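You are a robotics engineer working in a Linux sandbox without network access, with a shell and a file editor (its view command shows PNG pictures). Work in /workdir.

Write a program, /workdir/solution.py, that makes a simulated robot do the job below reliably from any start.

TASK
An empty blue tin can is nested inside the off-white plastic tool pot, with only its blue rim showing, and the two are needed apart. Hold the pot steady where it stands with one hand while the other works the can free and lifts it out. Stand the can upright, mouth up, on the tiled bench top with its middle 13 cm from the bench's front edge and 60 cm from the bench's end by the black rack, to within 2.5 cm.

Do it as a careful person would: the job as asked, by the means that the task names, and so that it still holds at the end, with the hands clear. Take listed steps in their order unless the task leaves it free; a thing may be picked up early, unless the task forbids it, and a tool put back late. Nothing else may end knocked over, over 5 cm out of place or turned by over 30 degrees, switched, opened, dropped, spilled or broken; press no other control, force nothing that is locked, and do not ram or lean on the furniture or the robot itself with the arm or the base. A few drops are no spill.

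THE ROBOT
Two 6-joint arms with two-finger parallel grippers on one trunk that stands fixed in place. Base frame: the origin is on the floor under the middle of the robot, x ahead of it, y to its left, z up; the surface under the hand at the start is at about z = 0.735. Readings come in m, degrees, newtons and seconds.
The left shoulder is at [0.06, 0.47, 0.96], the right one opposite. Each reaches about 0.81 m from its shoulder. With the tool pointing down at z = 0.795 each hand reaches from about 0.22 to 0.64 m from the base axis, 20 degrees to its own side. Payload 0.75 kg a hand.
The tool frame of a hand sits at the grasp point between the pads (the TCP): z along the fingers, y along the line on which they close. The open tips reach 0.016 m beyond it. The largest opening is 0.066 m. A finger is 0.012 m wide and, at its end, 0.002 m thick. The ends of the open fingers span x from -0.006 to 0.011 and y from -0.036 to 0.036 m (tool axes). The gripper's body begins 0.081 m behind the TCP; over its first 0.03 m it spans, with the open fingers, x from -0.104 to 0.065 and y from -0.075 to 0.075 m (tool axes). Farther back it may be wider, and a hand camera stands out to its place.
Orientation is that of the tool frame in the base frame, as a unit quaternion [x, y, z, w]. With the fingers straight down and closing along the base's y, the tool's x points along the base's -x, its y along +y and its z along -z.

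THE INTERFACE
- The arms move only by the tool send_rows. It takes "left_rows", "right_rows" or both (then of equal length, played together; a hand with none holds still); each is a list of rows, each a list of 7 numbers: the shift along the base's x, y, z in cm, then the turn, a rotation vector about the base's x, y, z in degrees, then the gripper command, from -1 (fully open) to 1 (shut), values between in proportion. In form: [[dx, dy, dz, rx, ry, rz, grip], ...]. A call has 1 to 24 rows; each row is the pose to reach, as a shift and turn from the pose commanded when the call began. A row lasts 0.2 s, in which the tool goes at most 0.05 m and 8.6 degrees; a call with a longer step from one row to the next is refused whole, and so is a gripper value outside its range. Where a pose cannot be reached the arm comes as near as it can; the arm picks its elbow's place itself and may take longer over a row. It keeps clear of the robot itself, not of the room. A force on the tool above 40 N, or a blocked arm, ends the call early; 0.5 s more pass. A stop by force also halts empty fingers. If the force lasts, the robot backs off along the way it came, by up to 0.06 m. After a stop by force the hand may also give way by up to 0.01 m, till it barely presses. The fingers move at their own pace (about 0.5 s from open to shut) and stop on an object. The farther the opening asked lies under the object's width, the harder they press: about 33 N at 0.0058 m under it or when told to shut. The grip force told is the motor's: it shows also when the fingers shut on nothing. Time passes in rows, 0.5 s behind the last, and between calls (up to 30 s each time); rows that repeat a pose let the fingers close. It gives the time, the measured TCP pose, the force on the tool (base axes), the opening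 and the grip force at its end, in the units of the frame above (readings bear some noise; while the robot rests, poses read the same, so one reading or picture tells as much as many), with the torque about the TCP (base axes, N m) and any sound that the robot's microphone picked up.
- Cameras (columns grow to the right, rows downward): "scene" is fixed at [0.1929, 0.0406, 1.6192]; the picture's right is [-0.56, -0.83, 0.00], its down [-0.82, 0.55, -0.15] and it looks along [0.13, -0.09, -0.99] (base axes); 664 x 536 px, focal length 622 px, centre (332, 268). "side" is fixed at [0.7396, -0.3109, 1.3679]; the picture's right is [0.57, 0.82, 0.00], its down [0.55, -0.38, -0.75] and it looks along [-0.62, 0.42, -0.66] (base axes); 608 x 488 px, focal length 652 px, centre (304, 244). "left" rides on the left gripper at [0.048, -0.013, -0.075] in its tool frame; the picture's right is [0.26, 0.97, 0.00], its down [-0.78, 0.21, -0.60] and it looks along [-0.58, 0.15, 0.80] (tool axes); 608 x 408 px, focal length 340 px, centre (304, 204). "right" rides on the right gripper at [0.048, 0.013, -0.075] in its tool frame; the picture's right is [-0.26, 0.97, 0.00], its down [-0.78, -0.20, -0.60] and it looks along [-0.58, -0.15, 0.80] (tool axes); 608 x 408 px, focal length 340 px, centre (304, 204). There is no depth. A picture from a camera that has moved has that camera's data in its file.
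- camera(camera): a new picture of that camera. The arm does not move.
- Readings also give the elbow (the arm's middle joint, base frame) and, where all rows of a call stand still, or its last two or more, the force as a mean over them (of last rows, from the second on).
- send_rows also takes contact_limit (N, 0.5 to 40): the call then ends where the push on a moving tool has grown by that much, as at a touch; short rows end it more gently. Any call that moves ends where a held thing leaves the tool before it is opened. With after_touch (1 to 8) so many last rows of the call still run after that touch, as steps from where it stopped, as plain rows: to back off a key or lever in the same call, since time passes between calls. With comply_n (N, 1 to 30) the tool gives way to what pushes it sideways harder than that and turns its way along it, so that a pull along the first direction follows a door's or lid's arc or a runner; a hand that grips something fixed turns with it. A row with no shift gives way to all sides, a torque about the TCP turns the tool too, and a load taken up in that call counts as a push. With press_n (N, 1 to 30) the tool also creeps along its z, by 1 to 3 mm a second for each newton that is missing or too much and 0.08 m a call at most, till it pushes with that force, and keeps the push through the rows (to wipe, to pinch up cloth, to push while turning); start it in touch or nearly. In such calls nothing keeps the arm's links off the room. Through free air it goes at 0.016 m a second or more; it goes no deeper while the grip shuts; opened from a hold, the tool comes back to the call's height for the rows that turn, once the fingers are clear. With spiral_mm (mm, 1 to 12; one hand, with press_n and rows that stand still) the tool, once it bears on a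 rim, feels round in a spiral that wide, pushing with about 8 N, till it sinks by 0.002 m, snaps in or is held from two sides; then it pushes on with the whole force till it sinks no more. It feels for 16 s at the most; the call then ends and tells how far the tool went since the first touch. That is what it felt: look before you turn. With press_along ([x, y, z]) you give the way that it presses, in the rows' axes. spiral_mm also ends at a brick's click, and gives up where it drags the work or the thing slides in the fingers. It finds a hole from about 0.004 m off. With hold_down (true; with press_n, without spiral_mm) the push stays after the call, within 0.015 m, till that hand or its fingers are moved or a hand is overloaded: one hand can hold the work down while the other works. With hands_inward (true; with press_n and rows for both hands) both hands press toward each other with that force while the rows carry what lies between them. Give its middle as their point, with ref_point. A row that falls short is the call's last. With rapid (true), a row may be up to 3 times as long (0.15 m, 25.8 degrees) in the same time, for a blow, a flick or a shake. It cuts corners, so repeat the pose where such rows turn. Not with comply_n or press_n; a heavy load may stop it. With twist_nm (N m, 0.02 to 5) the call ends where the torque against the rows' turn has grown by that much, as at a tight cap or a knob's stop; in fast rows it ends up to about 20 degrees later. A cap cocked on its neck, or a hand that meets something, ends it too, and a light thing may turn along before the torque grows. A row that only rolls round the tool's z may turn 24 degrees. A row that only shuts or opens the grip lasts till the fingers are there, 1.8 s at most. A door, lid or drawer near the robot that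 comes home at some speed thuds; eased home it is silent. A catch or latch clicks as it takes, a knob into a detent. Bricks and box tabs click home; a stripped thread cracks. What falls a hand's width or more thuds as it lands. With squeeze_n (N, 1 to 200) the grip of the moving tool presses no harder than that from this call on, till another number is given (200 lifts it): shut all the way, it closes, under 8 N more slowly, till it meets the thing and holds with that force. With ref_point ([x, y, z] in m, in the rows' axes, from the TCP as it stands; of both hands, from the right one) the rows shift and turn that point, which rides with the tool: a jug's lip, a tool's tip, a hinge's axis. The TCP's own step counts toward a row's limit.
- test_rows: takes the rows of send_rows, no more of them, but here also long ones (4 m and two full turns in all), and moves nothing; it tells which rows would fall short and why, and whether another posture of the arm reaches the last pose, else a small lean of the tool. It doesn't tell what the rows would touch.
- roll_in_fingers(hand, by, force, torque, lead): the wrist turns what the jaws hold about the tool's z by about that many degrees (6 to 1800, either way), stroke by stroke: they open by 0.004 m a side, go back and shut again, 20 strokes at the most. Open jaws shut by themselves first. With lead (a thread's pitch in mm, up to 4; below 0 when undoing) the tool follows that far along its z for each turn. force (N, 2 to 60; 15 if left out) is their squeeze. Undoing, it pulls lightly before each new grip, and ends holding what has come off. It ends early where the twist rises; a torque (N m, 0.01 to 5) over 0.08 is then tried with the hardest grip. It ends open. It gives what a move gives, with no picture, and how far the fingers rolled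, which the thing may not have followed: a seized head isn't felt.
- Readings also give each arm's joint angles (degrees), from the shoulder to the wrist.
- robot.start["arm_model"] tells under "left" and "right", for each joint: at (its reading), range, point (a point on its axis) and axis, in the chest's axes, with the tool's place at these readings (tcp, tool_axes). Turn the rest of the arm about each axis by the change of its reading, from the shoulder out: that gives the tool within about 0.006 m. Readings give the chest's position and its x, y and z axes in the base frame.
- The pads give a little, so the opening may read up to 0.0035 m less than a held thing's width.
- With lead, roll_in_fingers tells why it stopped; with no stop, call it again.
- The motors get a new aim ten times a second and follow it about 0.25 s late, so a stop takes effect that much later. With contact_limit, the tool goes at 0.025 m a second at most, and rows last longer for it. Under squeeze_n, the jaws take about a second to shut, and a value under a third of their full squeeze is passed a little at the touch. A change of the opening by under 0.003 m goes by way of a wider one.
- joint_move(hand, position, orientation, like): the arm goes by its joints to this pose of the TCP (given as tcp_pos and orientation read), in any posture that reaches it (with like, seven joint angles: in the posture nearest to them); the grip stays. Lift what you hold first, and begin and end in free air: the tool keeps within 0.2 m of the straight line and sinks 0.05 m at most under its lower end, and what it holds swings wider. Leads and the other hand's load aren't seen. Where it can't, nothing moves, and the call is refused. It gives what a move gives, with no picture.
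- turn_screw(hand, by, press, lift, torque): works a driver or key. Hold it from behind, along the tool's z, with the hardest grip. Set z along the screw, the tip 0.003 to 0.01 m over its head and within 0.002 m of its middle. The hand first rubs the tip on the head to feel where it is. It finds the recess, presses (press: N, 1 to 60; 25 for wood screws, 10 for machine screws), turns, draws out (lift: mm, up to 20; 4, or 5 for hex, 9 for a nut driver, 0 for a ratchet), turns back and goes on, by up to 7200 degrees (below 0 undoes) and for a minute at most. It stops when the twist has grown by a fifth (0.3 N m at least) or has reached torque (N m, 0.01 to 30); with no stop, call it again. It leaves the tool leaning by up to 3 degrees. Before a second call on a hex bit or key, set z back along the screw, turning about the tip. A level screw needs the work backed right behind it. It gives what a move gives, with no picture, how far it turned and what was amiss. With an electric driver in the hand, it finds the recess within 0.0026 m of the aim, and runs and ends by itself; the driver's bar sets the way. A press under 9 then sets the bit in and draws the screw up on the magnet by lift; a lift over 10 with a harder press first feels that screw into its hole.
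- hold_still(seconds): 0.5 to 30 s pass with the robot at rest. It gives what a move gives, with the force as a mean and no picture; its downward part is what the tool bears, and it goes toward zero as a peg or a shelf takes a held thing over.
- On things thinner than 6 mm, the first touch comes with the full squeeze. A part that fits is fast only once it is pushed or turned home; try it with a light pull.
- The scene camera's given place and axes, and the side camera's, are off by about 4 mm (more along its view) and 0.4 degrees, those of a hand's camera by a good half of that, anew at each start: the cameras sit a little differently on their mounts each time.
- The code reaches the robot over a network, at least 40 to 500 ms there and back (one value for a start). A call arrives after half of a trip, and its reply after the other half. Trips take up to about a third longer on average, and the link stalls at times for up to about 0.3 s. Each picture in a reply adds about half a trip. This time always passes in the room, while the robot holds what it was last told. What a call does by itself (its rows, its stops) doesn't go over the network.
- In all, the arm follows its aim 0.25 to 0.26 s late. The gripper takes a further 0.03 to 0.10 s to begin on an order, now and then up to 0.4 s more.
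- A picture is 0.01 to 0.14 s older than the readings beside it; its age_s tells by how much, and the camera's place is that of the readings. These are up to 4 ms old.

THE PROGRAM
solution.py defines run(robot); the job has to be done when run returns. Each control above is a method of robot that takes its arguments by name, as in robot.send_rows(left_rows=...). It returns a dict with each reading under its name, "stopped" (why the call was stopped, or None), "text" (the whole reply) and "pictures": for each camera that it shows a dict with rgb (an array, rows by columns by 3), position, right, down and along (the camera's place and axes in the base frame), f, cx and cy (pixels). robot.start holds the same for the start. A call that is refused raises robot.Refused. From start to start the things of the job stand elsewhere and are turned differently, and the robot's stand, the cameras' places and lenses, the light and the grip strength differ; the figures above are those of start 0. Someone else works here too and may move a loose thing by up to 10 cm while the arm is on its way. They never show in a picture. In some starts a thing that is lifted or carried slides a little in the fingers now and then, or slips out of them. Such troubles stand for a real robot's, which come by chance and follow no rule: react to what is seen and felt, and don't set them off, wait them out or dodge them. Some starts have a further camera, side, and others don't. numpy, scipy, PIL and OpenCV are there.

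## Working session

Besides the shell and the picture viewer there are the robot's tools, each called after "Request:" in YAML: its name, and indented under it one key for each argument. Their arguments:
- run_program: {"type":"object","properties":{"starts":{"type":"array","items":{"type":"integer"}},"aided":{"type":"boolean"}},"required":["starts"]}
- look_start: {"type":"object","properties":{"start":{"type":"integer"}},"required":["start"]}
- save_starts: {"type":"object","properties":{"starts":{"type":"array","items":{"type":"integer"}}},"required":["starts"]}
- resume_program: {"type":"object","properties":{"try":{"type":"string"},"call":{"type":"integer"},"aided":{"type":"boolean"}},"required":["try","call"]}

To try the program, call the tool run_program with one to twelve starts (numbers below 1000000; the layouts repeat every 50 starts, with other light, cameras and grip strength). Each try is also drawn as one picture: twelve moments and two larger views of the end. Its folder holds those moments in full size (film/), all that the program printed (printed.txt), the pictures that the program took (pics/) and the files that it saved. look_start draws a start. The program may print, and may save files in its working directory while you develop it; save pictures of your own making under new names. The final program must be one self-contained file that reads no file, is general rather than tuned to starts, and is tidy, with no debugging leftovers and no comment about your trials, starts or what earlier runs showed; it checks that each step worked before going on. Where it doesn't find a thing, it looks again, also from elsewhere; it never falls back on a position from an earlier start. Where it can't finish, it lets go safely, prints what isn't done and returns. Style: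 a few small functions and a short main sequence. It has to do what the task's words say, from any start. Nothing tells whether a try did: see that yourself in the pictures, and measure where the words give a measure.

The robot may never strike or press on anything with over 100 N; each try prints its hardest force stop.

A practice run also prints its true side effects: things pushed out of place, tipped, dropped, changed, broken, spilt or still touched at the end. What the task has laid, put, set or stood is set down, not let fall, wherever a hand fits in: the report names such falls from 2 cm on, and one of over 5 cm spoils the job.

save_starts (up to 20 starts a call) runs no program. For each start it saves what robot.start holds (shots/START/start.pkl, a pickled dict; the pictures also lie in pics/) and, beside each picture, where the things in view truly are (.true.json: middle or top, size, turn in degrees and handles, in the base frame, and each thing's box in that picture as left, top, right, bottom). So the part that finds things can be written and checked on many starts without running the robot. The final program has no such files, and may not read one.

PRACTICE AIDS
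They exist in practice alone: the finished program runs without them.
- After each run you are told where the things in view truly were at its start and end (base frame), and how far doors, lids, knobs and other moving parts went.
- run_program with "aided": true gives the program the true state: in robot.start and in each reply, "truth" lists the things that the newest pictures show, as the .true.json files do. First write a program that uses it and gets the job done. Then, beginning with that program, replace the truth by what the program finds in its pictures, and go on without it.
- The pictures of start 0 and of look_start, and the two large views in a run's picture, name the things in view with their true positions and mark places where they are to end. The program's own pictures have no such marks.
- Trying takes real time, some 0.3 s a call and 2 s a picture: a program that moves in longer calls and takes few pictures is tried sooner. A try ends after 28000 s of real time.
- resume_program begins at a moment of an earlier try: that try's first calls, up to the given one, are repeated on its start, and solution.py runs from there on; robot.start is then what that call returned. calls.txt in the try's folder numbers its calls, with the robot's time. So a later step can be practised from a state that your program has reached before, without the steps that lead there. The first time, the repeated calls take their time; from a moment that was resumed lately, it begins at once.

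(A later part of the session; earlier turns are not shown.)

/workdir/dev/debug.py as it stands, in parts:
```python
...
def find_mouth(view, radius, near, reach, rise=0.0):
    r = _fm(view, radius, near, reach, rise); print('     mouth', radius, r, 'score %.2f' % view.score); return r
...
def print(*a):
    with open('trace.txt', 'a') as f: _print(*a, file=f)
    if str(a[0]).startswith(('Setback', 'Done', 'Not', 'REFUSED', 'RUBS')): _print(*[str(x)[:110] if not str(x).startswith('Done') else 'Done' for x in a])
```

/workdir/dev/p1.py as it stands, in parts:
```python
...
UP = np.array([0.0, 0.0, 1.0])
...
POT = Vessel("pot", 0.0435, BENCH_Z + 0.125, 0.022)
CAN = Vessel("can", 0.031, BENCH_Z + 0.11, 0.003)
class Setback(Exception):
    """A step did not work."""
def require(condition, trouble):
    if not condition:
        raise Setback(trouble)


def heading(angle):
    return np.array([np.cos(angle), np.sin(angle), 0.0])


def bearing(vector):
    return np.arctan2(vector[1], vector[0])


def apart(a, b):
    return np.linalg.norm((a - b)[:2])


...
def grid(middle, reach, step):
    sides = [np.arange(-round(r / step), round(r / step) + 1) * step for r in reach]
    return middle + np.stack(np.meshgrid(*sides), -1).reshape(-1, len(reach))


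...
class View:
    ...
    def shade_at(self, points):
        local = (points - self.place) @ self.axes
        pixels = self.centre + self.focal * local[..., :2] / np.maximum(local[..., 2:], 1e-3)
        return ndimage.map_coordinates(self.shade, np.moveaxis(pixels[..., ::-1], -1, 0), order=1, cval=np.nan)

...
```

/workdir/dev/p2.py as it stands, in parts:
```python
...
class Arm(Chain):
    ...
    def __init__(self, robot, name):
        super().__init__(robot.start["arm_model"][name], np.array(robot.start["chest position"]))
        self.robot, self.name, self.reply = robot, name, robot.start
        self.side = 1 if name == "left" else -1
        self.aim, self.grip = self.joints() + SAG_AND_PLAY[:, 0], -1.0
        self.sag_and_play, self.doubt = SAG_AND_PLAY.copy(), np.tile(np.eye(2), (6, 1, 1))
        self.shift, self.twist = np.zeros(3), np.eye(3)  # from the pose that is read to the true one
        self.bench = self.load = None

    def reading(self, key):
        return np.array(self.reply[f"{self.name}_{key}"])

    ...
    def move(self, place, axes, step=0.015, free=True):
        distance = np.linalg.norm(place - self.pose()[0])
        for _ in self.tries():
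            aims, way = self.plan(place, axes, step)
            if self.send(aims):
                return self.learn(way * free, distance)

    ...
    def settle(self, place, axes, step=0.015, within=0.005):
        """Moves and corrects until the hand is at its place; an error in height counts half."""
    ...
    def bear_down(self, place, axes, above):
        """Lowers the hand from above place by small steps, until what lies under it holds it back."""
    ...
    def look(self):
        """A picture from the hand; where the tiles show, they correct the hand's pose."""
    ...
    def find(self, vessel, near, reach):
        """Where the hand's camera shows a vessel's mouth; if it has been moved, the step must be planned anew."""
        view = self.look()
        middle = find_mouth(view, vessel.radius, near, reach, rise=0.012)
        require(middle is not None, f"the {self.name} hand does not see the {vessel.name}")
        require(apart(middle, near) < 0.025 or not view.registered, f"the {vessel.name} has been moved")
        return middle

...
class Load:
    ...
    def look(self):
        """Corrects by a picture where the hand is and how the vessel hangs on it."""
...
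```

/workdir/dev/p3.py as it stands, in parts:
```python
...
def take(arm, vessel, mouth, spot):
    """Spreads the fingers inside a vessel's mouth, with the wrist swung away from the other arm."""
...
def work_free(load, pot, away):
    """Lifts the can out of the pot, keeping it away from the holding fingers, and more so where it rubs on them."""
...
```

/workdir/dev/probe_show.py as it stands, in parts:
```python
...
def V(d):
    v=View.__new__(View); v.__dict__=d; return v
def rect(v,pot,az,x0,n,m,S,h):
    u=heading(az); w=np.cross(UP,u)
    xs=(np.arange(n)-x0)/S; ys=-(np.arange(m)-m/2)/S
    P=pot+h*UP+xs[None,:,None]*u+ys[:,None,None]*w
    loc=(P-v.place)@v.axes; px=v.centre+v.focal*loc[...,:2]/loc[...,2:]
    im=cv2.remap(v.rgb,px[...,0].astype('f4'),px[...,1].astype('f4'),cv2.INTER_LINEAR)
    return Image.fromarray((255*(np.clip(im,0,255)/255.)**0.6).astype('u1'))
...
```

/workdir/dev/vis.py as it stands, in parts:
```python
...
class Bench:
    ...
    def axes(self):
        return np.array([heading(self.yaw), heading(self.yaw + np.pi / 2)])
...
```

```bash
cd /workdir; cat dev/p3.py
```

```text
# The steps of the job


def fixed_views(robot):
    for name in ("scene", "side"):
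        if name in robot.start["pictures"]:
            yield View(robot.camera(camera=name)["pictures"][name])


def find_bench(robot):
    for view in itertools.chain(fixed_views(robot), fixed_views(robot)):
        bench = fit_bench(view)
        if bench:
            return bench
    raise Setback("the bench was not found")


def find_goal(left):
    """Pans along the bench toward the rack, so that its end shows in several pictures, and measures off the goal."""
    bench, ends = left.bench, []
    for along, into, swing, lean in LOOKOUTS:
        go = left.move if left.shift.any() else left.jump
        go(left.shoulder + np.array([along, into]) @ bench.axes + 0.2 * UP, hand_axes(bench.yaw + swing, lean))
        view = left.look()
        end = fit_end(view, bench) if view.registered else None
        if end is not None:
            ends.append(end)
    left.park()
    print("     ENDS", (np.array(ends) * 1000).round(0))  #DBG
    agreed = [end for end in ends if sum(abs(end - other) < 0.012 for other in ends) > 1]
    require(agreed, "the bench's end was not found")
    end = np.median([end for end in agreed if end < min(agreed) + 0.02])
    return bench.point(end + FROM_END, bench.front + FROM_FRONT, CAN.top)


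def locate(right, goal, vessel):
    """The middle of a standing vessel's mouth, from the fixed cameras or else from the right hand."""
    along, into = right.bench.axes

    def hand_views():
        for distance in (0.1, 0.3, 0.0):
            lookout = goal + distance * along - 0.08 * into + 0.22 * UP
            right.jump(lookout, hand_axes(bearing(lookout - right.shoulder) + 0.35, 0.6))
            view = right.look()
            right.park()
            yield view

    near = np.r_[(goal + 0.18 * along)[:2], vessel.top]
    for view in itertools.chain(fixed_views(right.robot), hand_views()):
        middle = find_mouth(view, vessel.radius, near, 0.33)
        if middle is not None:
            return middle
    raise Setback(f"the {vessel.name} is not to be seen standing")


def on_bench(place):
    return np.r_[place[:2], BENCH_Z]


def hold_pot(arm, pot):
    """Presses the pot down with the shut fingers on the near side of its rim; returns where it stands."""
    straight = bearing(pot - arm.shoulder)
    azimuth = straight + np.copysign(np.radians(15), arm.bench.yaw - straight)
    axes = hand_axes(azimuth, np.radians(65))
    offset = -0.039 * heading(azimuth) - axes @ [-0.004, 0.0, 0.016]
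    arm.jump(pot + offset - 0.03 * heading(azimuth) + 0.11 * UP, axes)
    pot = arm.find(POT, pot, 0.1)
    for height in (0.045, 0.022):
        arm.settle(pot + offset + height * UP, axes)
        pot = arm.find(POT, pot, 0.02)
    arm.set_gap(0.0)
    arm.settle(pot + offset + 0.008 * UP, axes, within=0.002)
    arm.bear_down(pot + offset, axes, above=0.0)
    return pot


def to_grip(vessel, axes):
    """From a mouth's middle to the TCP, such that the leaning, tapered fingers bear evenly on the rim."""
    return 0.4 * vessel.radius * axes[:, 2] * [1, 1, 0] / -axes[2, 2] + vessel.grip_depth * axes[:, 2]


def least_lean(arm, vessel, mouth, azimuth, spot):
    """The steepest attitude in which the hand can grip the vessel and bring it to spot with a bent elbow."""
    for lean in np.radians(np.arange(20, 33)):
        ends = (mouth, hand_axes(azimuth, lean)), (spot, hand_axes(bearing(spot - arm.shoulder), lean))
        if all(arm.stretch(place + to_grip(vessel, axes), axes) < EASY_STRETCH for place, axes in ends):
            break
    return lean


def take(arm, vessel, mouth, spot):
    """Spreads the fingers inside a vessel's mouth, with the wrist swung away from the other arm."""
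    azimuth = bearing(mouth - arm.shoulder) - arm.side * np.radians(20)
    lean = least_lean(arm, vessel, mouth, azimuth, spot)
    axes = hand_axes(azimuth, lean)
    offset = to_grip(vessel, axes)
    arm.jump(mouth + offset + 0.13 * UP - 0.03 * heading(azimuth), axes)
    mouth = arm.find(vessel, mouth, 0.1)
    arm.settle(mouth + offset + (0.06 + vessel.grip_depth) * UP, axes, within=0.008)
    mouth = arm.find(vessel, mouth, 0.02)
    arm.set_gap(0.005)
    arm.settle(mouth + offset + (0.024 + vessel.grip_depth) * UP, axes, step=0.008, within=0.003)
    arm.move(mouth + offset, axes, step=0.006, free=False)
    require(arm.pose()[0][2] < mouth[2] + offset[2] + 0.007, f"the fingers do not get into the {vessel.name}")
    arm.set_gap(OPEN)
    arm.load = Load(arm, vessel, mouth + (arm.pose()[0] - mouth - offset) * [1, 1, 0], azimuth, lean)
    require(0.02 < arm.load.gap < 0.056, f"the fingers have no good hold of the {vessel.name}")
    arm.load.look()
    return arm.load


def stand(load, spot):
    """Brings the load low over the spot, looks how it hangs there and sets it down."""
    load.carry(on_bench(spot) + 0.022 * UP)
    load.look()
    load.carry(on_bench(spot) + 0.016 * UP, within=0.004)
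    load.set_down(on_bench(spot))


def slide_pot(load, pot, slide):
    """Slides the pot over the bench by the can inside it."""
    for place in (pot, pot + slide + 0.009 * heading(bearing(slide)), pot + slide):
        load.carry(load.centred(on_bench(place) + 0.014 * UP, 1.0), step=0.006, within=0.004)
    load.set_down(load.foot() - 0.01 * UP, above=0.006)


def work_free(load, pot, away):
    """Lifts the can out of the pot, keeping it away from the holding fingers, and more so where it rubs on them."""
    foot = on_bench(pot) + 0.005 * away + 0.003 * heading(load.azimuth)
    for height, share_inside in ((0.018, 1.0), (0.045, 0.75), (0.075, 0.5), (0.15, 0.0)):
        for _ in range(4):
            load.arm.move(*load.hand_pose(load.centred(foot + height * UP, share_inside)), step=0.008)
            lag = BENCH_Z + height - load.foot()[2]
            if lag < 0.015:
                break
            print("RUBS", lag)  #DBG
            foot += 0.003 * away
        require(load.held(), "the can slipped off the fingers")
        require(lag < 0.015, "the can does not come free")


def move_can_out(taker, holder, pot, can, spot):
    """Holds the pot, lifts the can out of it and stands it on the spot."""
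    held = hold_pot(holder, pot)
    rest = holder.reading("tcp_pos")
    load = take(taker, CAN, can + held - pot, spot)
    drift = np.linalg.norm(taker.reply[f"{holder.name}_tcp_pos"] - rest)
    require(drift < 0.006, "the holding fingers slid off the pot")
    work_free(load, held, heading(bearing(holder.pose()[1][:, 2])))
    holder.park()
    clear = on_bench(held + (spot - held) * min(1, 0.115 / apart(spot, held)))
    load.azimuth = bearing(spot - taker.shoulder)
    load.carry(clear + 0.15 * UP)
    load.carry(clear + 0.03 * UP)
    stand(load, spot)


def shift(arm, vessel, mouth, spot):
    """Lifts a standing vessel just clear of the bench and stands it on the spot."""
    load = take(arm, vessel, mouth, spot)
    load.carry(load.foot() + 0.022 * UP, step=0.006)
    stand(load, spot)


def clear_away(arms):
    """Sets down whatever is held, where it is, and parks both hands."""
    for arm in arms:
        if arm.load and arm.load.held():
            foot = arm.load.foot()
            arm.load.set_down(on_bench(foot), above=foot[2] - BENCH_Z)
        elif arm.load:
            arm.load.let_go()
    for arm in arms:
        arm.park()


def nearest_first(arms, place):
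    return sorted(arms, key=lambda arm: apart(place, arm.shoulder))


def separate(taker, holder, pot, can, spot, job):
    """Takes the can out; a pot that is beyond the holding hand's reach, or on the can's place, is slid first."""
    too_far, room = apart(pot, holder.shoulder) - job.reach, apart(pot, job.goal)
    if too_far > 0.01:
        slide = (too_far + 0.005) * heading(bearing(holder.shoulder - pot))
        load = take(taker, CAN, can, can + slide)
        job.home = pot if job.home is None else job.home
        slide_pot(load, pot, slide)
    elif room < 0.087:
        slide = (0.1 - room) * heading(bearing(pot - job.goal))
        slide_pot(take(taker, CAN, can, can + slide), pot, slide)
    else:
        job.reach -= 0.02  # should this go wrong at long reach, the pot is brought nearer
        move_can_out(taker, holder, pot, can, spot)


def advance(left, right, job):
    """Looks at how things stand and does the next step; job.undone names it, or is None when none is left."""
    if job.goal is None:
        left.bench = right.bench = find_bench(left.robot)
        job.goal = find_goal(left)
    pot, can = locate(right, job.goal, POT), locate(right, job.goal, CAN)
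    taker, holder = nearest_first((left, right), can)
    spot = job.goal + np.clip(0.105 - apart(pot, job.goal), 0, 0.008) * heading(bearing(job.goal - pot))
    if apart(pot, can) < 0.04:
        job.undone = "the can has not been stood at its place outside the pot"
        separate(taker, holder, pot, can, spot, job)
    elif apart(can, job.goal) > 0.015:
        job.undone = "the can is out of the pot, but not at its place"
        shift(taker, CAN, can, spot)
    elif job.home is not None and apart(pot, job.home) > 0.015:
        job.undone = "the pot is not back where it stood"
        shift(nearest_first((left, right), pot)[0], POT, pot, job.home)
    else:
        job.undone = None


def attempt(robot, step, *arguments):
    try:
        step(*arguments)
    except (Setback, robot.Refused) as trouble:
        print(f"Setback: {trouble}")
        return False
    return True


def run(robot):
    arms = Arm(robot, "left"), Arm(robot, "right")
    job = SimpleNamespace(goal=None, home=None, reach=HOLDING_REACH, undone="the can is still in the pot")
    for _ in range(8):
        if job.undone and attempt(robot, clear_away, arms):
            attempt(robot, advance, *arms, job)
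    attempt(robot, clear_away, arms)
    print(f"Not done: {job.undone}." if job.undone else "Done: the can stands at its place, apart from the pot.")
```

```bash
cd /workdir; cat dev/probe.py; cat dev/probe_show.py; cat dev/debug.py; cat dev/tips.py; cat dev/lift.py; ls runs | tail -15
```

```text
# ---- collect pictures of the pressing fingers
def run(robot):
    robot = Spy(robot); out = []
    left, right = arms = Arm(robot, "left"), Arm(robot, "right")
    clear_away(arms)
    left.bench = right.bench = find_bench(robot)
    pot = locate(right, np.array([0.35, 0.07, CAN.top]), POT)
    taker, arm = nearest_first(arms, pot)
    straight = bearing(pot - arm.shoulder)
    azimuth = straight + np.copysign(np.radians(15), arm.bench.yaw - straight)
    axes = hand_axes(azimuth, np.radians(65))
    pot = hold_pot(arm, pot)
    az = bearing(pot - taker.shoulder) - taker.side * np.radians(20)
    A = hand_axes(az, np.radians(24))
    taker.jump(pot + to_grip(CAN, A) + 0.115 * UP - 0.03 * heading(az), A)
    for d in (0.003, -0.003, -0.006, None):
        out.append((arm.look().__dict__, taker.look().__dict__, pot, azimuth, arm.pose()))
        if d is None: break
        offset = (d - 0.039) * heading(azimuth) - axes @ [-0.004, 0.0, 0.016]
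        arm.move(arm.pose()[0] + 0.012 * UP, axes, step=0.006)
        arm.settle(pot + offset + 0.01 * UP, axes, within=0.002)
        try: arm.bear_down(pot + offset, axes, above=0.0)
        except Setback as e: _print(e); break
    pickle.dump(out, open('probe.pkl', 'wb'))
    clear_away(arms)
import pickle,sys,glob,re,types,numpy as np
from PIL import Image,ImageDraw
exec(re.sub(r'.*#DBG\n','',open('dev/p1.py').read()+open('dev/p2.py').read()))
def V(d):
    v=View.__new__(View); v.__dict__=d; return v
def rect(v,pot,az,x0,n,m,S,h):
    u=heading(az); w=np.cross(UP,u)
    xs=(np.arange(n)-x0)/S; ys=-(np.arange(m)-m/2)/S
    P=pot+h*UP+xs[None,:,None]*u+ys[:,None,None]*w
    loc=(P-v.place)@v.axes; px=v.centre+v.focal*loc[...,:2]/loc[...,2:]
    im=cv2.remap(v.rgb,px[...,0].astype('f4'),px[...,1].astype('f4'),cv2.INTER_LINEAR)
    return Image.fromarray((255*(np.clip(im,0,255)/255.)**0.6).astype('u1'))
if __name__=='__main__':
  ds=sorted(glob.glob('runs/027_*'))[:7]
  W=Image.new('RGB',(1600,200*len(ds)))
  for i,d in enumerate(ds):
    for j,(h,t,pot,az,pose) in enumerate(pickle.load(open(d+'/probe.pkl','rb'))):
        h,t=V(h),V(t)
        ph=find_mouth(h,POT.radius,pot,0.012,0.009); pt=find_mouth(t,POT.radius,pot,0.015,0.006)
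        print(d[9:],j,None if ph is None else ((ph-pot)*1000).round(1),None if pt is None else ((pt-pot)*1000).round(1))
        a=rect(h,pot if ph is None else ph,az,120,230,200,2000,0); b=rect(t,pot if pt is None else pt,az,240,170,200,4000,0.004)
        ImageDraw.Draw(a).text((2,2),d[9:],fill='yellow')
        W.paste(a,(400*j,200*i)); W.paste(b,(400*j+230,200*i))
  W.save('dev/tmp.png')


# ---- development hooks
import pickle, time
np.set_printoptions(precision=4, suppress=True, linewidth=220)
LOG = []
class Spy:
    def __init__(s, robot): s._r = robot; s.start = robot.start; s.Refused = robot.Refused; s.truth = robot.start.get('truth'); s.clock = 0; s.n = 0
    def __getattr__(s, name):
        def call(**k):
            r = getattr(s._r, name)(**k); LOG.append((name, k, r)); s.n += 1
            s.truth = r.get('truth', s.truth); s.clock = r.get('clock', s.clock); return r
        return call
    def things(s):
        return ' '.join('%s %s y%s t%s;' % (t['name'][-3:], t['centre'], t.get('yaw'), t.get('tilt')) for t in s.truth or [] if t['name'] in ('white tool pot', 'blue tool can'))
def _wrap(name, text):
    f = getattr(Arm, name)
    def g(self, *a, **k):
        r = None
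        try:
            r = f(self, *a, **k); return r
        finally: print(f'{self.robot.n:3d} t{self.robot.clock:.0f} {self.name[0].upper()} {name}', text(self, r, *a, **k))
    setattr(Arm, name, g)
_mm = lambda v: (np.array(v) * 1000).round(1)
_st = lambda s: f"F {s.reading('wrist_force')} gap {s.reading('finger_gap')} | {s.robot.things()}"
_wrap('move', lambda s, r, p, A, *a, **k: f"{p} err {_mm(s.pose()[0]-p)} {np.degrees(rotvec(s.pose()[1]@A.T)).round(1)} " + _st(s))
_wrap('jump', lambda s, r, p, A: f"{p} err {_mm(s.pose()[0]-p)} q {s.reading('joint angles')} lean {np.degrees(np.arccos(-A[2,2])):.0f}")
_wrap('set_gap', lambda s, r, g: f"{g} at {s.pose()[0]} " + _st(s))
def _lk(s, v):
    s.view = v; q = getattr(v, 'quality', (0, 0))
    return f"{v.registered} q {q[0]:.2f} {q[1]} twist {np.degrees(rotvec(s.twist)).round(1)} shift {_mm(s.shift)}"
_wrap('look', _lk)
_wrap('find', lambda s, r, v, near, reach: f"{v.name} {r} score {s.view.score:.2f} moved {_mm(r-near) if r is not None else None}")
_run = run
def run(robot):
    try: _run(Spy(robot))
    finally: pickle.dump(LOG, open('log.pkl', 'wb'))

_fm = find_mouth
def find_mouth(view, radius, near, reach, rise=0.0):
    r = _fm(view, radius, near, reach, rise); print('     mouth', radius, r, 'score %.2f' % view.score); return r
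_fg = find_goal
def find_goal(*a):
    r = _fg(*a); print('     GOAL', r); return r

_print = print
def print(*a):
    with open('trace.txt', 'a') as f: _print(*a, file=f)
    if str(a[0]).startswith(('Setback', 'Done', 'Not', 'REFUSED', 'RUBS')): _print(*[str(x)[:110] if not str(x).startswith('Done') else 'Done' for x in a])
"""top-down rectified crops at rim height from the taker's picture while the holder presses"""
import pickle,sys,glob,re,types,numpy as np
from PIL import Image,ImageDraw
exec(re.sub(r'.*#DBG\n','',open('dev/p1.py').read()+open('dev/p2.py').read()))
tiles=[]
for d in sum((sorted(glob.glob(f'runs/{a}*')) for a in sys.argv[1:]),[]):
    L=pickle.load(open(d+'/log.pkl','rb')); T=open(d+'/trace.txt').read().split('\n')
    # first 'set_gap 0.0 ' of holder, then second 'find can' after it
    i0=[i for i,l in enumerate(T) if re.search(r'set_gap 0.0 ',l)]
    if not i0: continue
    hl=T[i0[0]]; tip=np.array(re.search(r'at \[(.*?)\]',hl).group(1).split(),float)
    fc=[l for l in T[i0[0]:] if 'find can' in l][0]
    n=int(fc.split()[0]); can=np.array(re.search(r'can \[(.*?)\]',fc).group(1).split(),float)
    lk=[l for l in T[i0[0]:] if l.split()[:1]==[str(n)] and ' look ' in l][0]
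    tw=turn(np.radians(np.array(re.search(r'twist \[(.*?)\]',lk).group(1).split(),float))); sh=np.array(re.search(r'shift \[(.*?)\]',lk).group(1).split(),float)/1000
    name=L[n-1][1]['camera']; pic=L[n-1][2]['pictures'][name]
    tcp=np.array([r for m,a,r in L[:n] if m!='camera'][-1][name+'_tcp_pos'])
    v=View(pic); v.place=tcp+sh+tw@(v.place-tcp); v.axes=tw@v.axes
    pot=find_mouth(v,POT.radius,np.r_[can[:2],POT.top],0.02,0.006)
    if pot is None: print(d,'no pot'); continue
    u=heading(bearing(pot-tip)); w=np.cross(UP,u)
    S=4000; xs=(np.arange(300)-270)/S; ys=-(np.arange(220)-110)/S
    P=pot+0.004*UP+xs[None,:,None]*u+ys[:,None,None]*w
    loc=(P-v.place)@v.axes; px=v.centre+v.focal*loc[...,:2]/loc[...,2:]
    im=cv2.remap(np.asarray(pic['rgb']),px[...,0].astype('f4'),px[...,1].astype('f4'),cv2.INTER_CUBIC)
    im=Image.fromarray((255*(im/255.)**0.5).astype('u1')); D=ImageDraw.Draw(im)
    for r,c in ((0.033,'cyan'),): D.ellipse([270-r*S,110-r*S,270+r*S,110+r*S],outline=c)
    D.text((3,3),d[5:],fill='yellow'); tiles.append(im)
W=Image.new('RGB',(1500,220*((len(tiles)+4)//5)))
for i,t in enumerate(tiles): W.paste(t,(300*(i%5),220*(i//5)))
W.save('dev/tmp.png')
"""can relative to pot (away from holder, outward) while lifting: python3 dev/lift.py NNN"""
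import sys,glob,re,numpy as np
num=lambda s:np.array(s.replace(',',' ').split(),float)
for d in sum((sorted(glob.glob(f'runs/{a}*')) for a in sys.argv[1:]),[]):
    T=open(d+'/trace.txt').read().split('\n')
    i0=[i for i,l in enumerate(T) if re.search(r'set_gap 0.0 ',l)][0]
    pot=num(re.search(r'pot \[(.*?)\]',[l for l in T[:i0] if 'find pot' in l][-1]).group(1))
    mv=[]
    for l in T[i0+1:]:
        if ' move ' not in l: break
        mv.append(l)
    aim=num(re.search(r'move \[(.*?)\]',mv[-1]).group(1))
    u=(pot-aim)*[1,1,0]; u/=np.linalg.norm(u); w=np.cross([0,0,1],u)*(1 if ' L ' in mv[-1] else -1)
    p0=num(re.search(r'pot \[(.*?)\]',T[i0]).group(1)); p1=num(re.search(r'pot \[(.*?)\]',mv[-1]).group(1))
    rel=[]; on=False
    for l in T[i0:]:
        on=on or 'set_gap 0.066' in l
        m=re.search(r'pot \[(.*?)\] y\S+ t(\d+).* can \[(.*?)\] y\S+ t(\d+)',l)
        if m and on and ' move ' in l:
            p,c=num(m.group(1)),num(m.group(3)); e=num(re.search(r'err \[(.*?)\]',l).group(1))
            rel.append('(%d %d|z%d t%s e%d|p%d%s)'%(1000*(c-p)@u,1000*(c-p)@w,1000*(c[2]-.794),m.group(4),e[2],1000*(p-p1)@u,'' if m.group(2)=='0' else ' T'+m.group(2)))
            if c[2]>0.9: break
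    print(d[5:],'press %.0f'%(1000*(p1-p0)@u),' '.join(rel[:7]))
026_start335
026_start338
026_start339
026_start344
026_start349
027_start311
027_start317
027_start326
027_start333
027_start334
027_start400
027_start405
027_start412
027_start419
027_start446
```

```bash
cd /workdir; python3 dev/probe_show.py
```

```text
start311 0 [-2.7 -0.7  6.5] [-0.7 -0.1 -0.6]
start311 1 [-3.  -1.3  5. ] [-0.7 -0.1 -0.6]
start311 2 [-2.3 -1.4  4.8] [-0.8  0.1 -0.5]
start311 3 [-1.9 -1.3  5.4] [-0.6  0.2 -0.5]
start317 0 [ 0.4 -3.5 -1.3] [ 1.1 -3.6 -0.5]
start317 1 [ 0.4 -4.  -1.2] [ 1.1 -3.7 -0.9]
start317 2 [ 0.3 -4.4 -0.7] [ 0.6 -4.2 -1. ]
start317 3 [ 0.6 -4.8 -0.7] [ 0.4 -4.1 -0.8]
start326 0 [-1.6 -1.3  1.2] [0.1 0.3 0.3]
start326 1 [-0.7  0.3 -1.7] [0.  0.1 0.2]
start326 2 [-1.5 -1.1  1. ] [0.3 0.3 0.1]
start326 3 [-0.8 -2.5  0. ] [ 0.7 -0.9  0.2]
start333 0 [ 1.5  0.  -0.7] [ 2.   1.6 -1. ]
start333 1 [ 1.5 -0.2 -0.9] [ 2.2  2.3 -1.2]
start333 2 [ 1.2  0.8 -0.4] [ 2.2  2.2 -1.1]
start334 0 [-3.  -0.8  0.6] [-1.4 -0.3 -0.5]
start334 1 [-2.9 -1.2  1.2] [-1.1 -0.3 -0.4]
start334 2 [-2.8 -1.2  0.9] [-1.3 -0.2 -0.8]
start400 0 [-0.9 -0.8  0.8] [-0.8  0.1 -0.7]
start400 1 [-0.5 -0.4  0.7] [-0.9  0.1 -1.2]
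start400 2 [-0.6 -2.7  0.4] [-0.4 -0.8 -0.9]
start400 3 [-0.7 -2.8  0.4] [-0.5 -0.7 -1. ]
start405 0 [ 1.2 -0.5  0.4] [ 1.7 -0.5  0.6]
start405 1 [ 1.2 -0.6  0.5] [ 1.9 -0.3  0.6]
start405 2 [ 1.3 -0.8  0.7] [ 1.9 -0.6  0.7]
start405 3 [ 1.  -0.8  0.4] [ 2.1 -0.9  1. ]
```

View /workdir/dev/tmp.png

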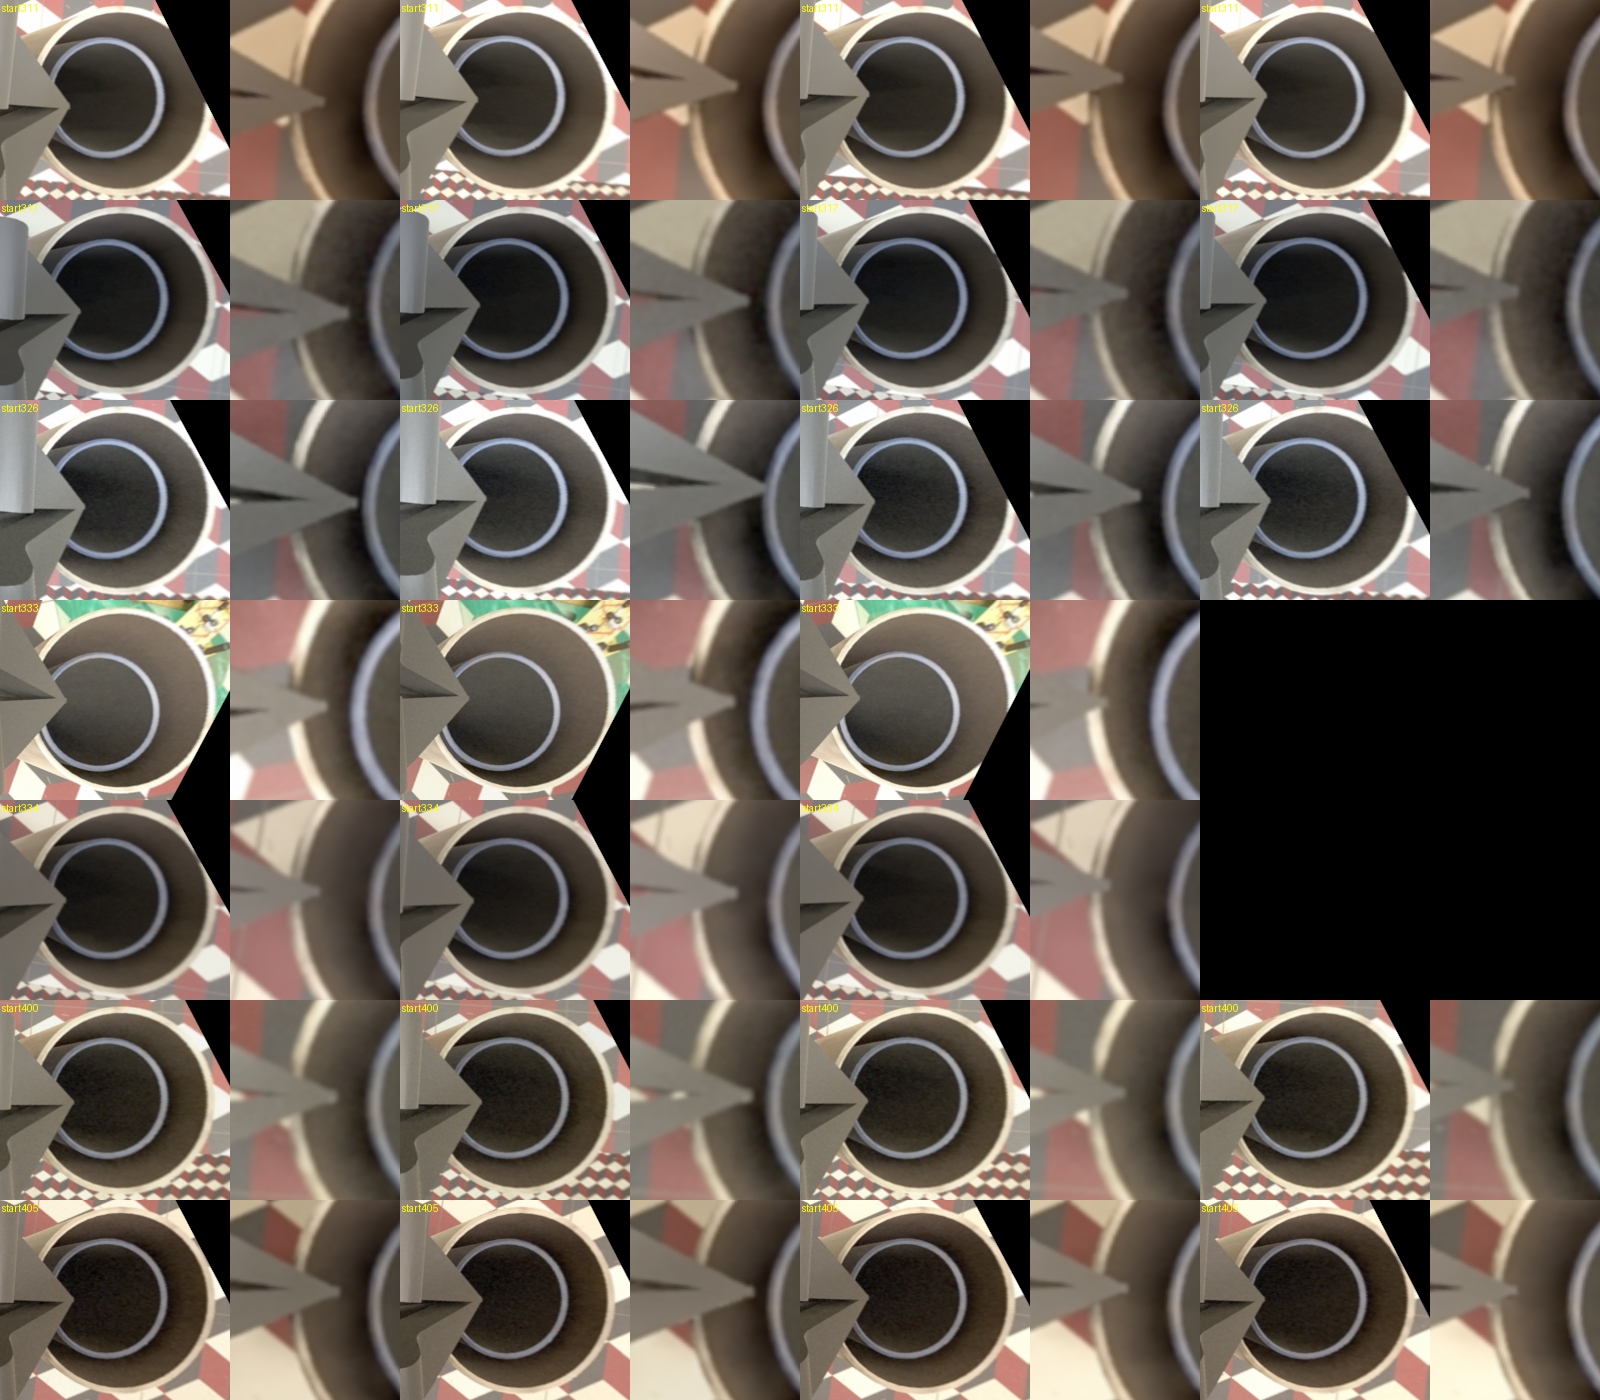

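```bash
cd /workdir; cat > dev/apex.py <<'EOF'
import sys; sys.path.insert(0,'dev')
from probe_show import *
def fingers_point(view, middle, azimuth):
    ahead = heading(azimuth)
    points = middle + grid([-0.023, 0.0], (0.012, 0.012), 0.0005) @ [ahead, np.cross(UP, ahead)]
    flanks = points[:, None] - [r * heading(azimuth + a) for a in (-0.96, 0.96) for r in np.arange(1, 9) / 1000]
    contrast = view.shade_at(flanks - 0.0012 * ahead) - view.shade_at(flanks + 0.0012 * ahead)
    s = np.nan_to_num(np.tanh(6 * contrast)).mean(1)
    return points[np.argmax(s)], s.max()
def true_tip(t, pt, az):
    ahead = heading(az)
    points = pt + 0.004*UP + grid([-0.035, 0.0], (0.009, 0.012), 0.00025) @ [ahead, np.cross(UP, ahead)]
    side=np.cross(UP,ahead)
    fl=[(-r*ahead+s*(0.001+0.3*r)*side, s*side) for s in (-1,1) for r in np.arange(0,4)/1000]+[(0*ahead,ahead)]*4
    c=np.array([t.shade_at(points+o-0.0008*n)-t.shade_at(points+o+0.0008*n) for o,n in fl])
    s=np.nan_to_num(np.tanh(6*c)).mean(0)
    return points[np.argmax(s)], s.max()
ds=sorted(glob.glob('runs/027_*'))
W=Image.new('RGB',(1600,140*len(ds))); out=[]
for i,d in enumerate(ds):
    line=''
    for j,(h,t,pot,az,pose) in enumerate(pickle.load(open(d+'/probe.pkl','rb'))):
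        h,t=V(h),V(t); u=heading(az); w=np.cross(UP,u)
        ph=find_mouth(h,POT.radius,pot,0.012,0.009); pt=find_mouth(t,POT.radius,pot,0.015,0.006)
        p,s=fingers_point(h,ph,az); q,s2=true_tip(t,pt,az)
        line+=' | %.1f (%.2f) true %.1f (%.2f)'%(-1000*(p-ph)@u,s,-1000*(q-pt)@u,s2); out.append((-1000*(p-ph)@u,-1000*(q-pt)@u))
        a=rect(h,ph,az,150,200,140,3000,0); b=rect(t,pt,az,240,200,140,4000,0.004)
        D=ImageDraw.Draw(a); x,y=150+3000*(p-ph)@u,70-3000*(p-ph)@w; D.ellipse([x-2,y-2,x+2,y+2],outline='red'); D.text((2,2),d[9:],fill='yellow')
        D=ImageDraw.Draw(b); x,y=240+4000*(q-pt)@u,70-4000*(q-pt)@w; D.ellipse([x-2,y-2,x+2,y+2],outline='red')
        W.paste(a,(400*j,140*i)); W.paste(b,(400*j+200,140*i))
    print(d[9:],line)
W.save('dev/tmp.png'); out=np.array(out); print(np.median(out[:,1]-out[:,0]), np.sort(out[:,1]-out[:,0]).round(1))
EOF
python3 dev/apex.py
```

```text
start311  | 25.0 (1.00) true 36.8 (0.99) | 21.0 (1.00) true 33.5 (1.00) | 25.0 (1.00) true 37.3 (0.99) | 26.5 (1.00) true 38.5 (0.82)
start317  | 19.5 (1.00) true 30.8 (1.00) | 20.0 (1.00) true 30.8 (1.00) | 25.5 (1.00) true 36.0 (0.98) | 26.5 (1.00) true 38.3 (0.96)
start326  | 17.0 (1.00) true 28.5 (1.00) | 16.5 (1.00) true 26.8 (0.88) | 22.0 (1.00) true 32.8 (1.00) | 24.5 (1.00) true 35.5 (1.00)
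start333  | 27.0 (1.00) true 36.2 (0.99) | 25.5 (1.00) true 34.2 (1.00) | 30.0 (1.00) true 42.3 (0.65)
start334  | 27.0 (1.00) true 38.0 (0.98) | 23.0 (1.00) true 33.5 (1.00) | 28.0 (1.00) true 39.3 (0.62)
start400  | 23.0 (1.00) true 33.8 (0.99) | 19.0 (1.00) true 30.0 (1.00) | 26.0 (1.00) true 36.7 (0.97) | 27.5 (1.00) true 39.0 (0.84)
start405  | 23.0 (1.00) true 33.0 (1.00) | 18.5 (1.00) true 29.5 (1.00) | 25.5 (1.00) true 36.0 (0.99) | 27.5 (1.00) true 38.5 (0.94)
start412  | 22.0 (1.00) true 33.5 (0.99) | 22.0 (1.00) true 33.3 (1.00) | 28.0 (1.00) true 41.5 (0.57)
start419  | 23.0 (1.00) true 33.5 (1.00) | 18.0 (1.00) true 28.5 (1.00) | 26.0 (1.00) true 37.0 (0.98) | 27.0 (1.00) true 38.5 (0.97)
start446  | 23.5 (1.00) true 35.2 (0.99) | 24.0 (1.00) true 35.5 (0.99) | 26.0 (1.00) true 38.0 (0.98)
11.000000000000018 [ 8.8  9.2 10.  10.3 10.5 10.5 10.5 10.5 10.5 10.7 10.8 10.8 10.8 11.
 11.  11.  11.  11.  11.  11.3 11.3 11.3 11.5 11.5 11.5 11.5 11.5 11.7
 11.8 11.8 12.  12.  12.2 12.3 12.5 13.5]
```

View /workdir/dev/tmp.png

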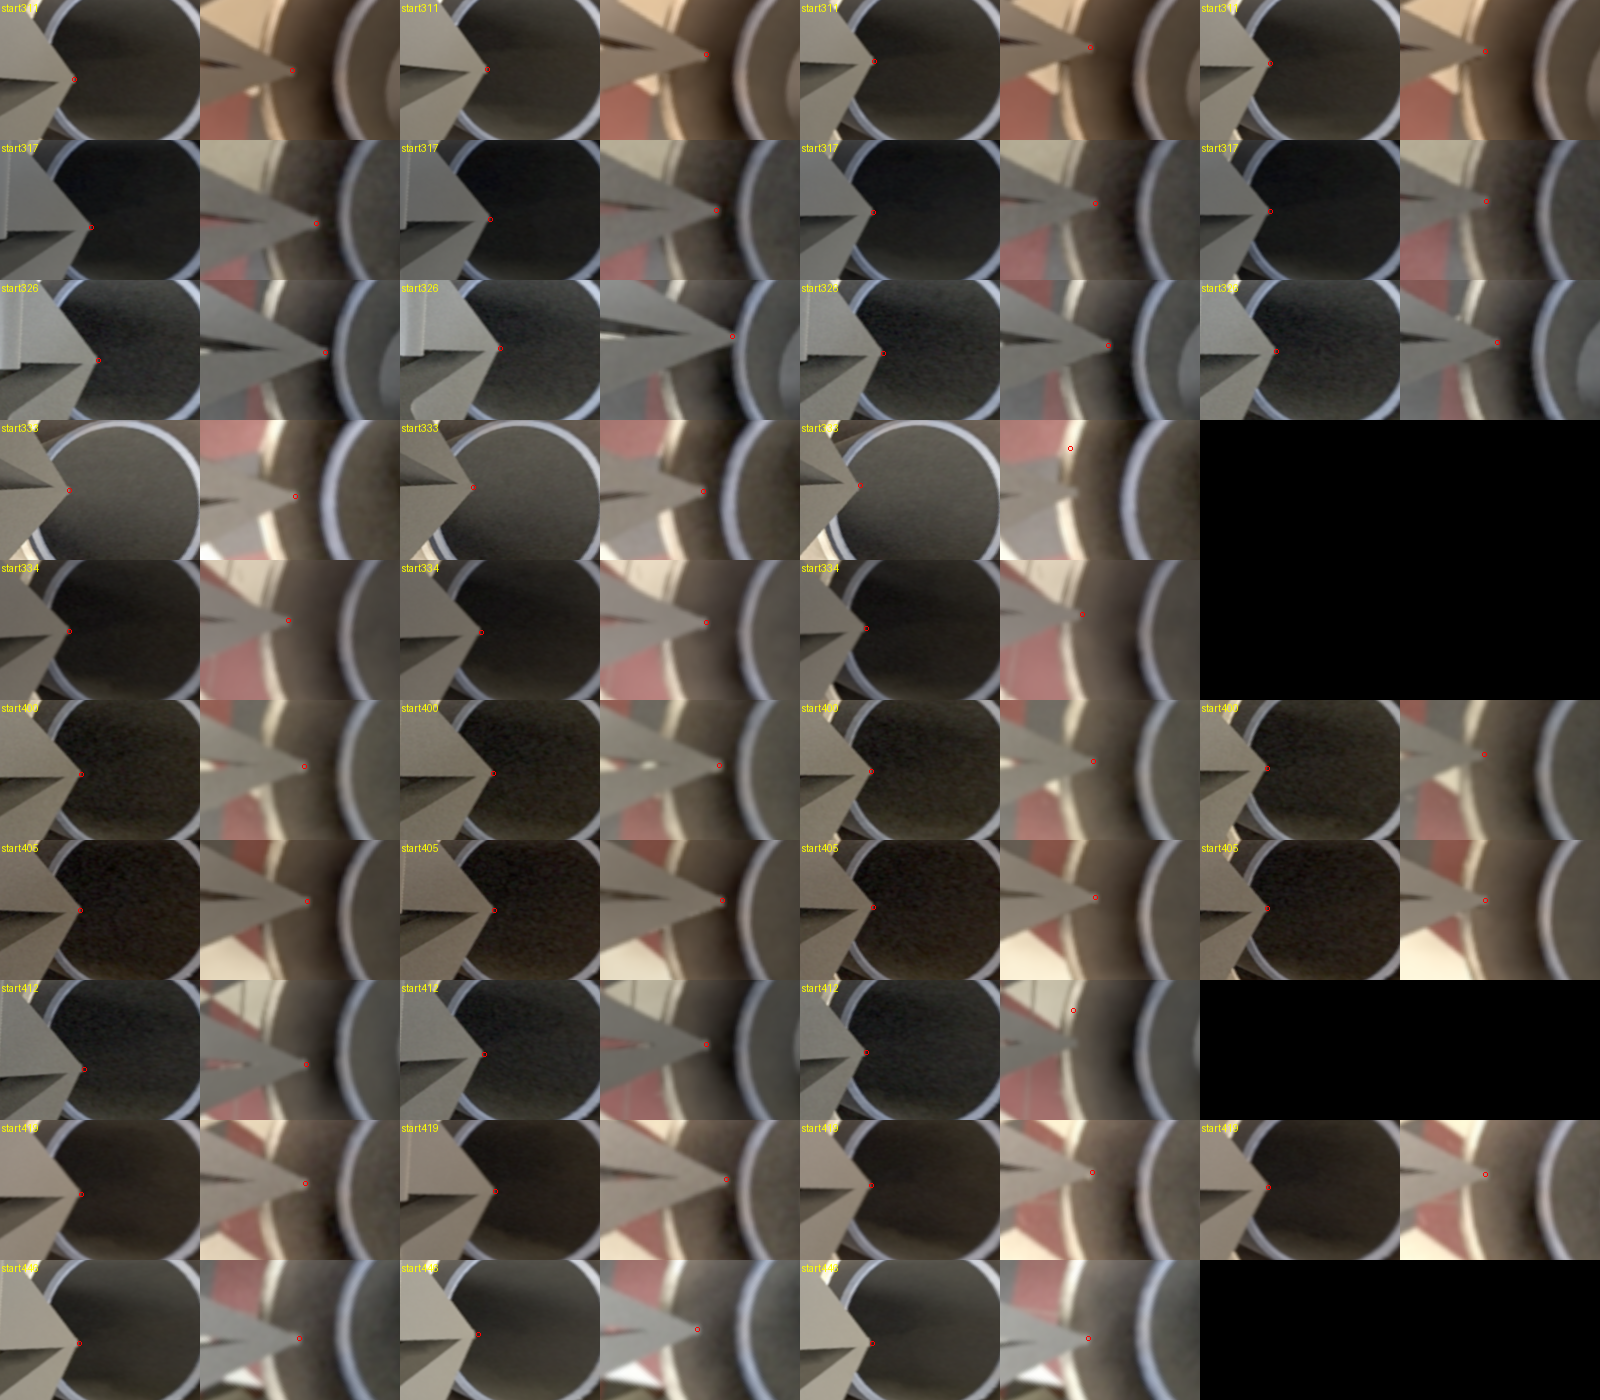

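```bash
cd /workdir; mkdir -p dev/v027; cp dev/p1.py dev/p2.py dev/p3.py dev/v027/
python3 - <<'EOF'
import re
p=open('dev/p1.py').read()
p+='''

def fingers_from_middle(view, middle, azimuth):
    """How far short of a dark mouth's middle the light wedge of the shut fingers ends in the picture."""
    ahead = heading(azimuth)
    points = middle + grid([-0.023, 0.0], (0.012, 0.012), 0.0005) @ [ahead, np.cross(UP, ahead)]
    flanks = points[:, None] - [r * heading(azimuth + a) for a in (-0.96, 0.96) for r in np.arange(1, 9) / 1000]
    contrast = view.shade_at(flanks - 0.0012 * ahead) - view.shade_at(flanks + 0.0012 * ahead)
    return (middle - points[np.nan_to_num(np.tanh(6 * contrast)).mean(1).argmax()]) @ ahead
'''
open('dev/p1.py','w').write(p)

p=open('dev/p2.py').read()
p=p.replace("self.bench = self.load = None","self.bench = self.load = self.view = None")
p=p.replace('''        view = self.look()
        middle = find_mouth(view, vessel.radius, near, reach, rise=0.012)
        require(middle is not None, f"the {self.name} hand does not see the {vessel.name}")
        require(apart(middle, near) < 0.025 or not view.registered, f"the {vessel.name} has been moved")''','''        self.view = self.look()
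        middle = find_mouth(self.view, vessel.radius, near, reach, rise=0.012)
        require(middle is not None, f"the {self.name} hand does not see the {vessel.name}")
        require(apart(middle, near) < 0.025 or not self.view.registered, f"the {vessel.name} has been moved")''')
open('dev/p2.py','w').write(p)

p=open('dev/p3.py').read()
p=p.replace('''def hold_pot(arm, pot):
    """Presses''','''def press_rim(arm, pot, place, axes):
    """Presses on the rim, anew until the fingers are seen to lie safely on it yet clear of the can's way."""
    azimuth = bearing(axes[:, 2])
    for allowed in (0.002, 0.002, 0.003, 0.005):
        arm.settle(place + 0.008 * UP, axes, within=0.002)
        arm.bear_down(place, axes, above=0.0)
        pot = arm.find(POT, pot, 0.015)
        short = fingers_from_middle(arm.view, pot, azimuth) - 0.022
        print("PRESS", round(short * 1000, 1))  #DBG
        if abs(short) <= allowed:
            return pot
        place = arm.pose()[0] + short * heading(azimuth)
        arm.move(arm.pose()[0] + 0.012 * UP, axes, step=0.006)
    raise Setback("the fingers do not come to lie well on the pot's rim")


def hold_pot(arm, pot):
    """Presses''')
p=p.replace('''    arm.settle(pot + offset + 0.008 * UP, axes, within=0.002)
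    arm.bear_down(pot + offset, axes, above=0.0)
    return pot
''','''    return press_rim(arm, pot, pot + offset, axes)
''')
p=p.replace('''def work_free(load, pot, away):
    """Lifts the can out of the pot, keeping it away from the holding fingers, and more so where it rubs on them."""
''','''def work_free(load, pot, holder):
    """Lifts the can out of the pot, keeping it away from the holding fingers, and more so where it rubs on them."""
    away = heading(bearing(holder.pose()[1][:, 2]))
''')
p=p.replace('''(0.15, 0.0)):
        for _ in range(4):
''','''(0.15, 0.0)):
        drift = np.linalg.norm(load.arm.reply[f"{holder.name}_tcp_pos"] - holder.reading("tcp_pos"))
        print("     drift", round(drift * 1000, 1))  #DBG
        require(drift < 0.006, "the holding fingers slid off the pot")
        for _ in range(4):
''')
p=p.replace('''    rest = holder.reading("tcp_pos")
    load = take(taker, CAN, can + held - pot, spot)
    drift = np.linalg.norm(taker.reply[f"{holder.name}_tcp_pos"] - rest)
    require(drift < 0.006, "the holding fingers slid off the pot")
    work_free(load, held, heading(bearing(holder.pose()[1][:, 2])))
''','''    load = take(taker, CAN, can + held - pot, spot)
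    work_free(load, held, holder)
''')
open('dev/p3.py','w').write(p)
EOF
diff dev/v027/p3.py dev/p3.py; sh dev/build.sh; cat dev/res.py
```

```text
61a62,77
> def press_rim(arm, pot, place, axes):
>     """Presses on the rim, anew until the fingers are seen to lie safely on it yet clear of the can's way."""
>     azimuth = bearing(axes[:, 2])
>     for allowed in (0.002, 0.002, 0.003, 0.005):
>         arm.settle(place + 0.008 * UP, axes, within=0.002)
>         arm.bear_down(place, axes, above=0.0)
>         pot = arm.find(POT, pot, 0.015)
>         short = fingers_from_middle(arm.view, pot, azimuth) - 0.022
>         print("PRESS", round(short * 1000, 1))  #DBG
>         if abs(short) <= allowed:
>             return pot
>         place = arm.pose()[0] + short * heading(azimuth)
>         arm.move(arm.pose()[0] + 0.012 * UP, axes, step=0.006)
>     raise Setback("the fingers do not come to lie well on the pot's rim")
> 
> 
74,76c90
<     arm.settle(pot + offset + 0.008 * UP, axes, within=0.002)
<     arm.bear_down(pot + offset, axes, above=0.0)
<     return pot
---
>     return press_rim(arm, pot, pot + offset, axes)
129c143
< def work_free(load, pot, away):
---
> def work_free(load, pot, holder):
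130a145
>     away = heading(bearing(holder.pose()[1][:, 2]))
132a148,150
>         drift = np.linalg.norm(load.arm.reply[f"{holder.name}_tcp_pos"] - holder.reading("tcp_pos"))
>         print("     drift", round(drift * 1000, 1))  #DBG
>         require(drift < 0.006, "the holding fingers slid off the pot")
147d164
<     rest = holder.reading("tcp_pos")
149,151c166
<     drift = np.linalg.norm(taker.reply[f"{holder.name}_tcp_pos"] - rest)
<     require(drift < 0.006, "the holding fingers slid off the pot")
<     work_free(load, held, heading(bearing(holder.pose()[1][:, 2])))
---
>     work_free(load, held, holder)
built
"""Summary of runs: python3 dev/res.py NNN"""
import sys,glob,pickle,re; sys.path.insert(0,'dev')
import numpy as np
from mosaic import frame
for d in sorted(sum((glob.glob(f'runs/{a}_*') for a in sys.argv[1:]),[]),key=lambda d:(d[5:8],int(d.split('start')[1]))):
    s=int(d.split('start')[1]); o,U,N=frame(s%50); g=o+0.2*U+0.115*N
    T=open(d+'/trace.txt').read(); L=pickle.load(open(d+'/log.pkl','rb'))
    ends=re.search(r'ENDS (\[.*\])',T); G=re.search(r'GOAL \[(.*)\]',T)
    ge=(np.array(G.group(1).split(),float)-g)@np.array([U,N]).T*1000 if G else None
    tr={}; tilt=0
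    for n,a,r in L:
        for t in r.get('truth',[]): tr[t['name']]=t
        tilt=max(tilt,tr.get('blue tool can',{}).get('tilt',0) or 0)
    c=tr.get('blue tool can'); ce=((np.array(c['centre'])-g)@np.array([U,N]).T*1000).round(0) if c else None
    print(d[5:],'L%d'%(s%50),'ends',re.sub(r'[\s.]+',' ',ends.group(1)) if ends else None,'goal err',None if ge is None else ge.round(0),'can err',ce,'maxtilt',tilt,'stops',T.count('STOP'),'leans',re.findall(r'lean (2[1-9]|3\d)\b',T)[1:],'held',re.sub(r'\s+',' ',' '.join(re.findall(r'held (.*)',T))))
```

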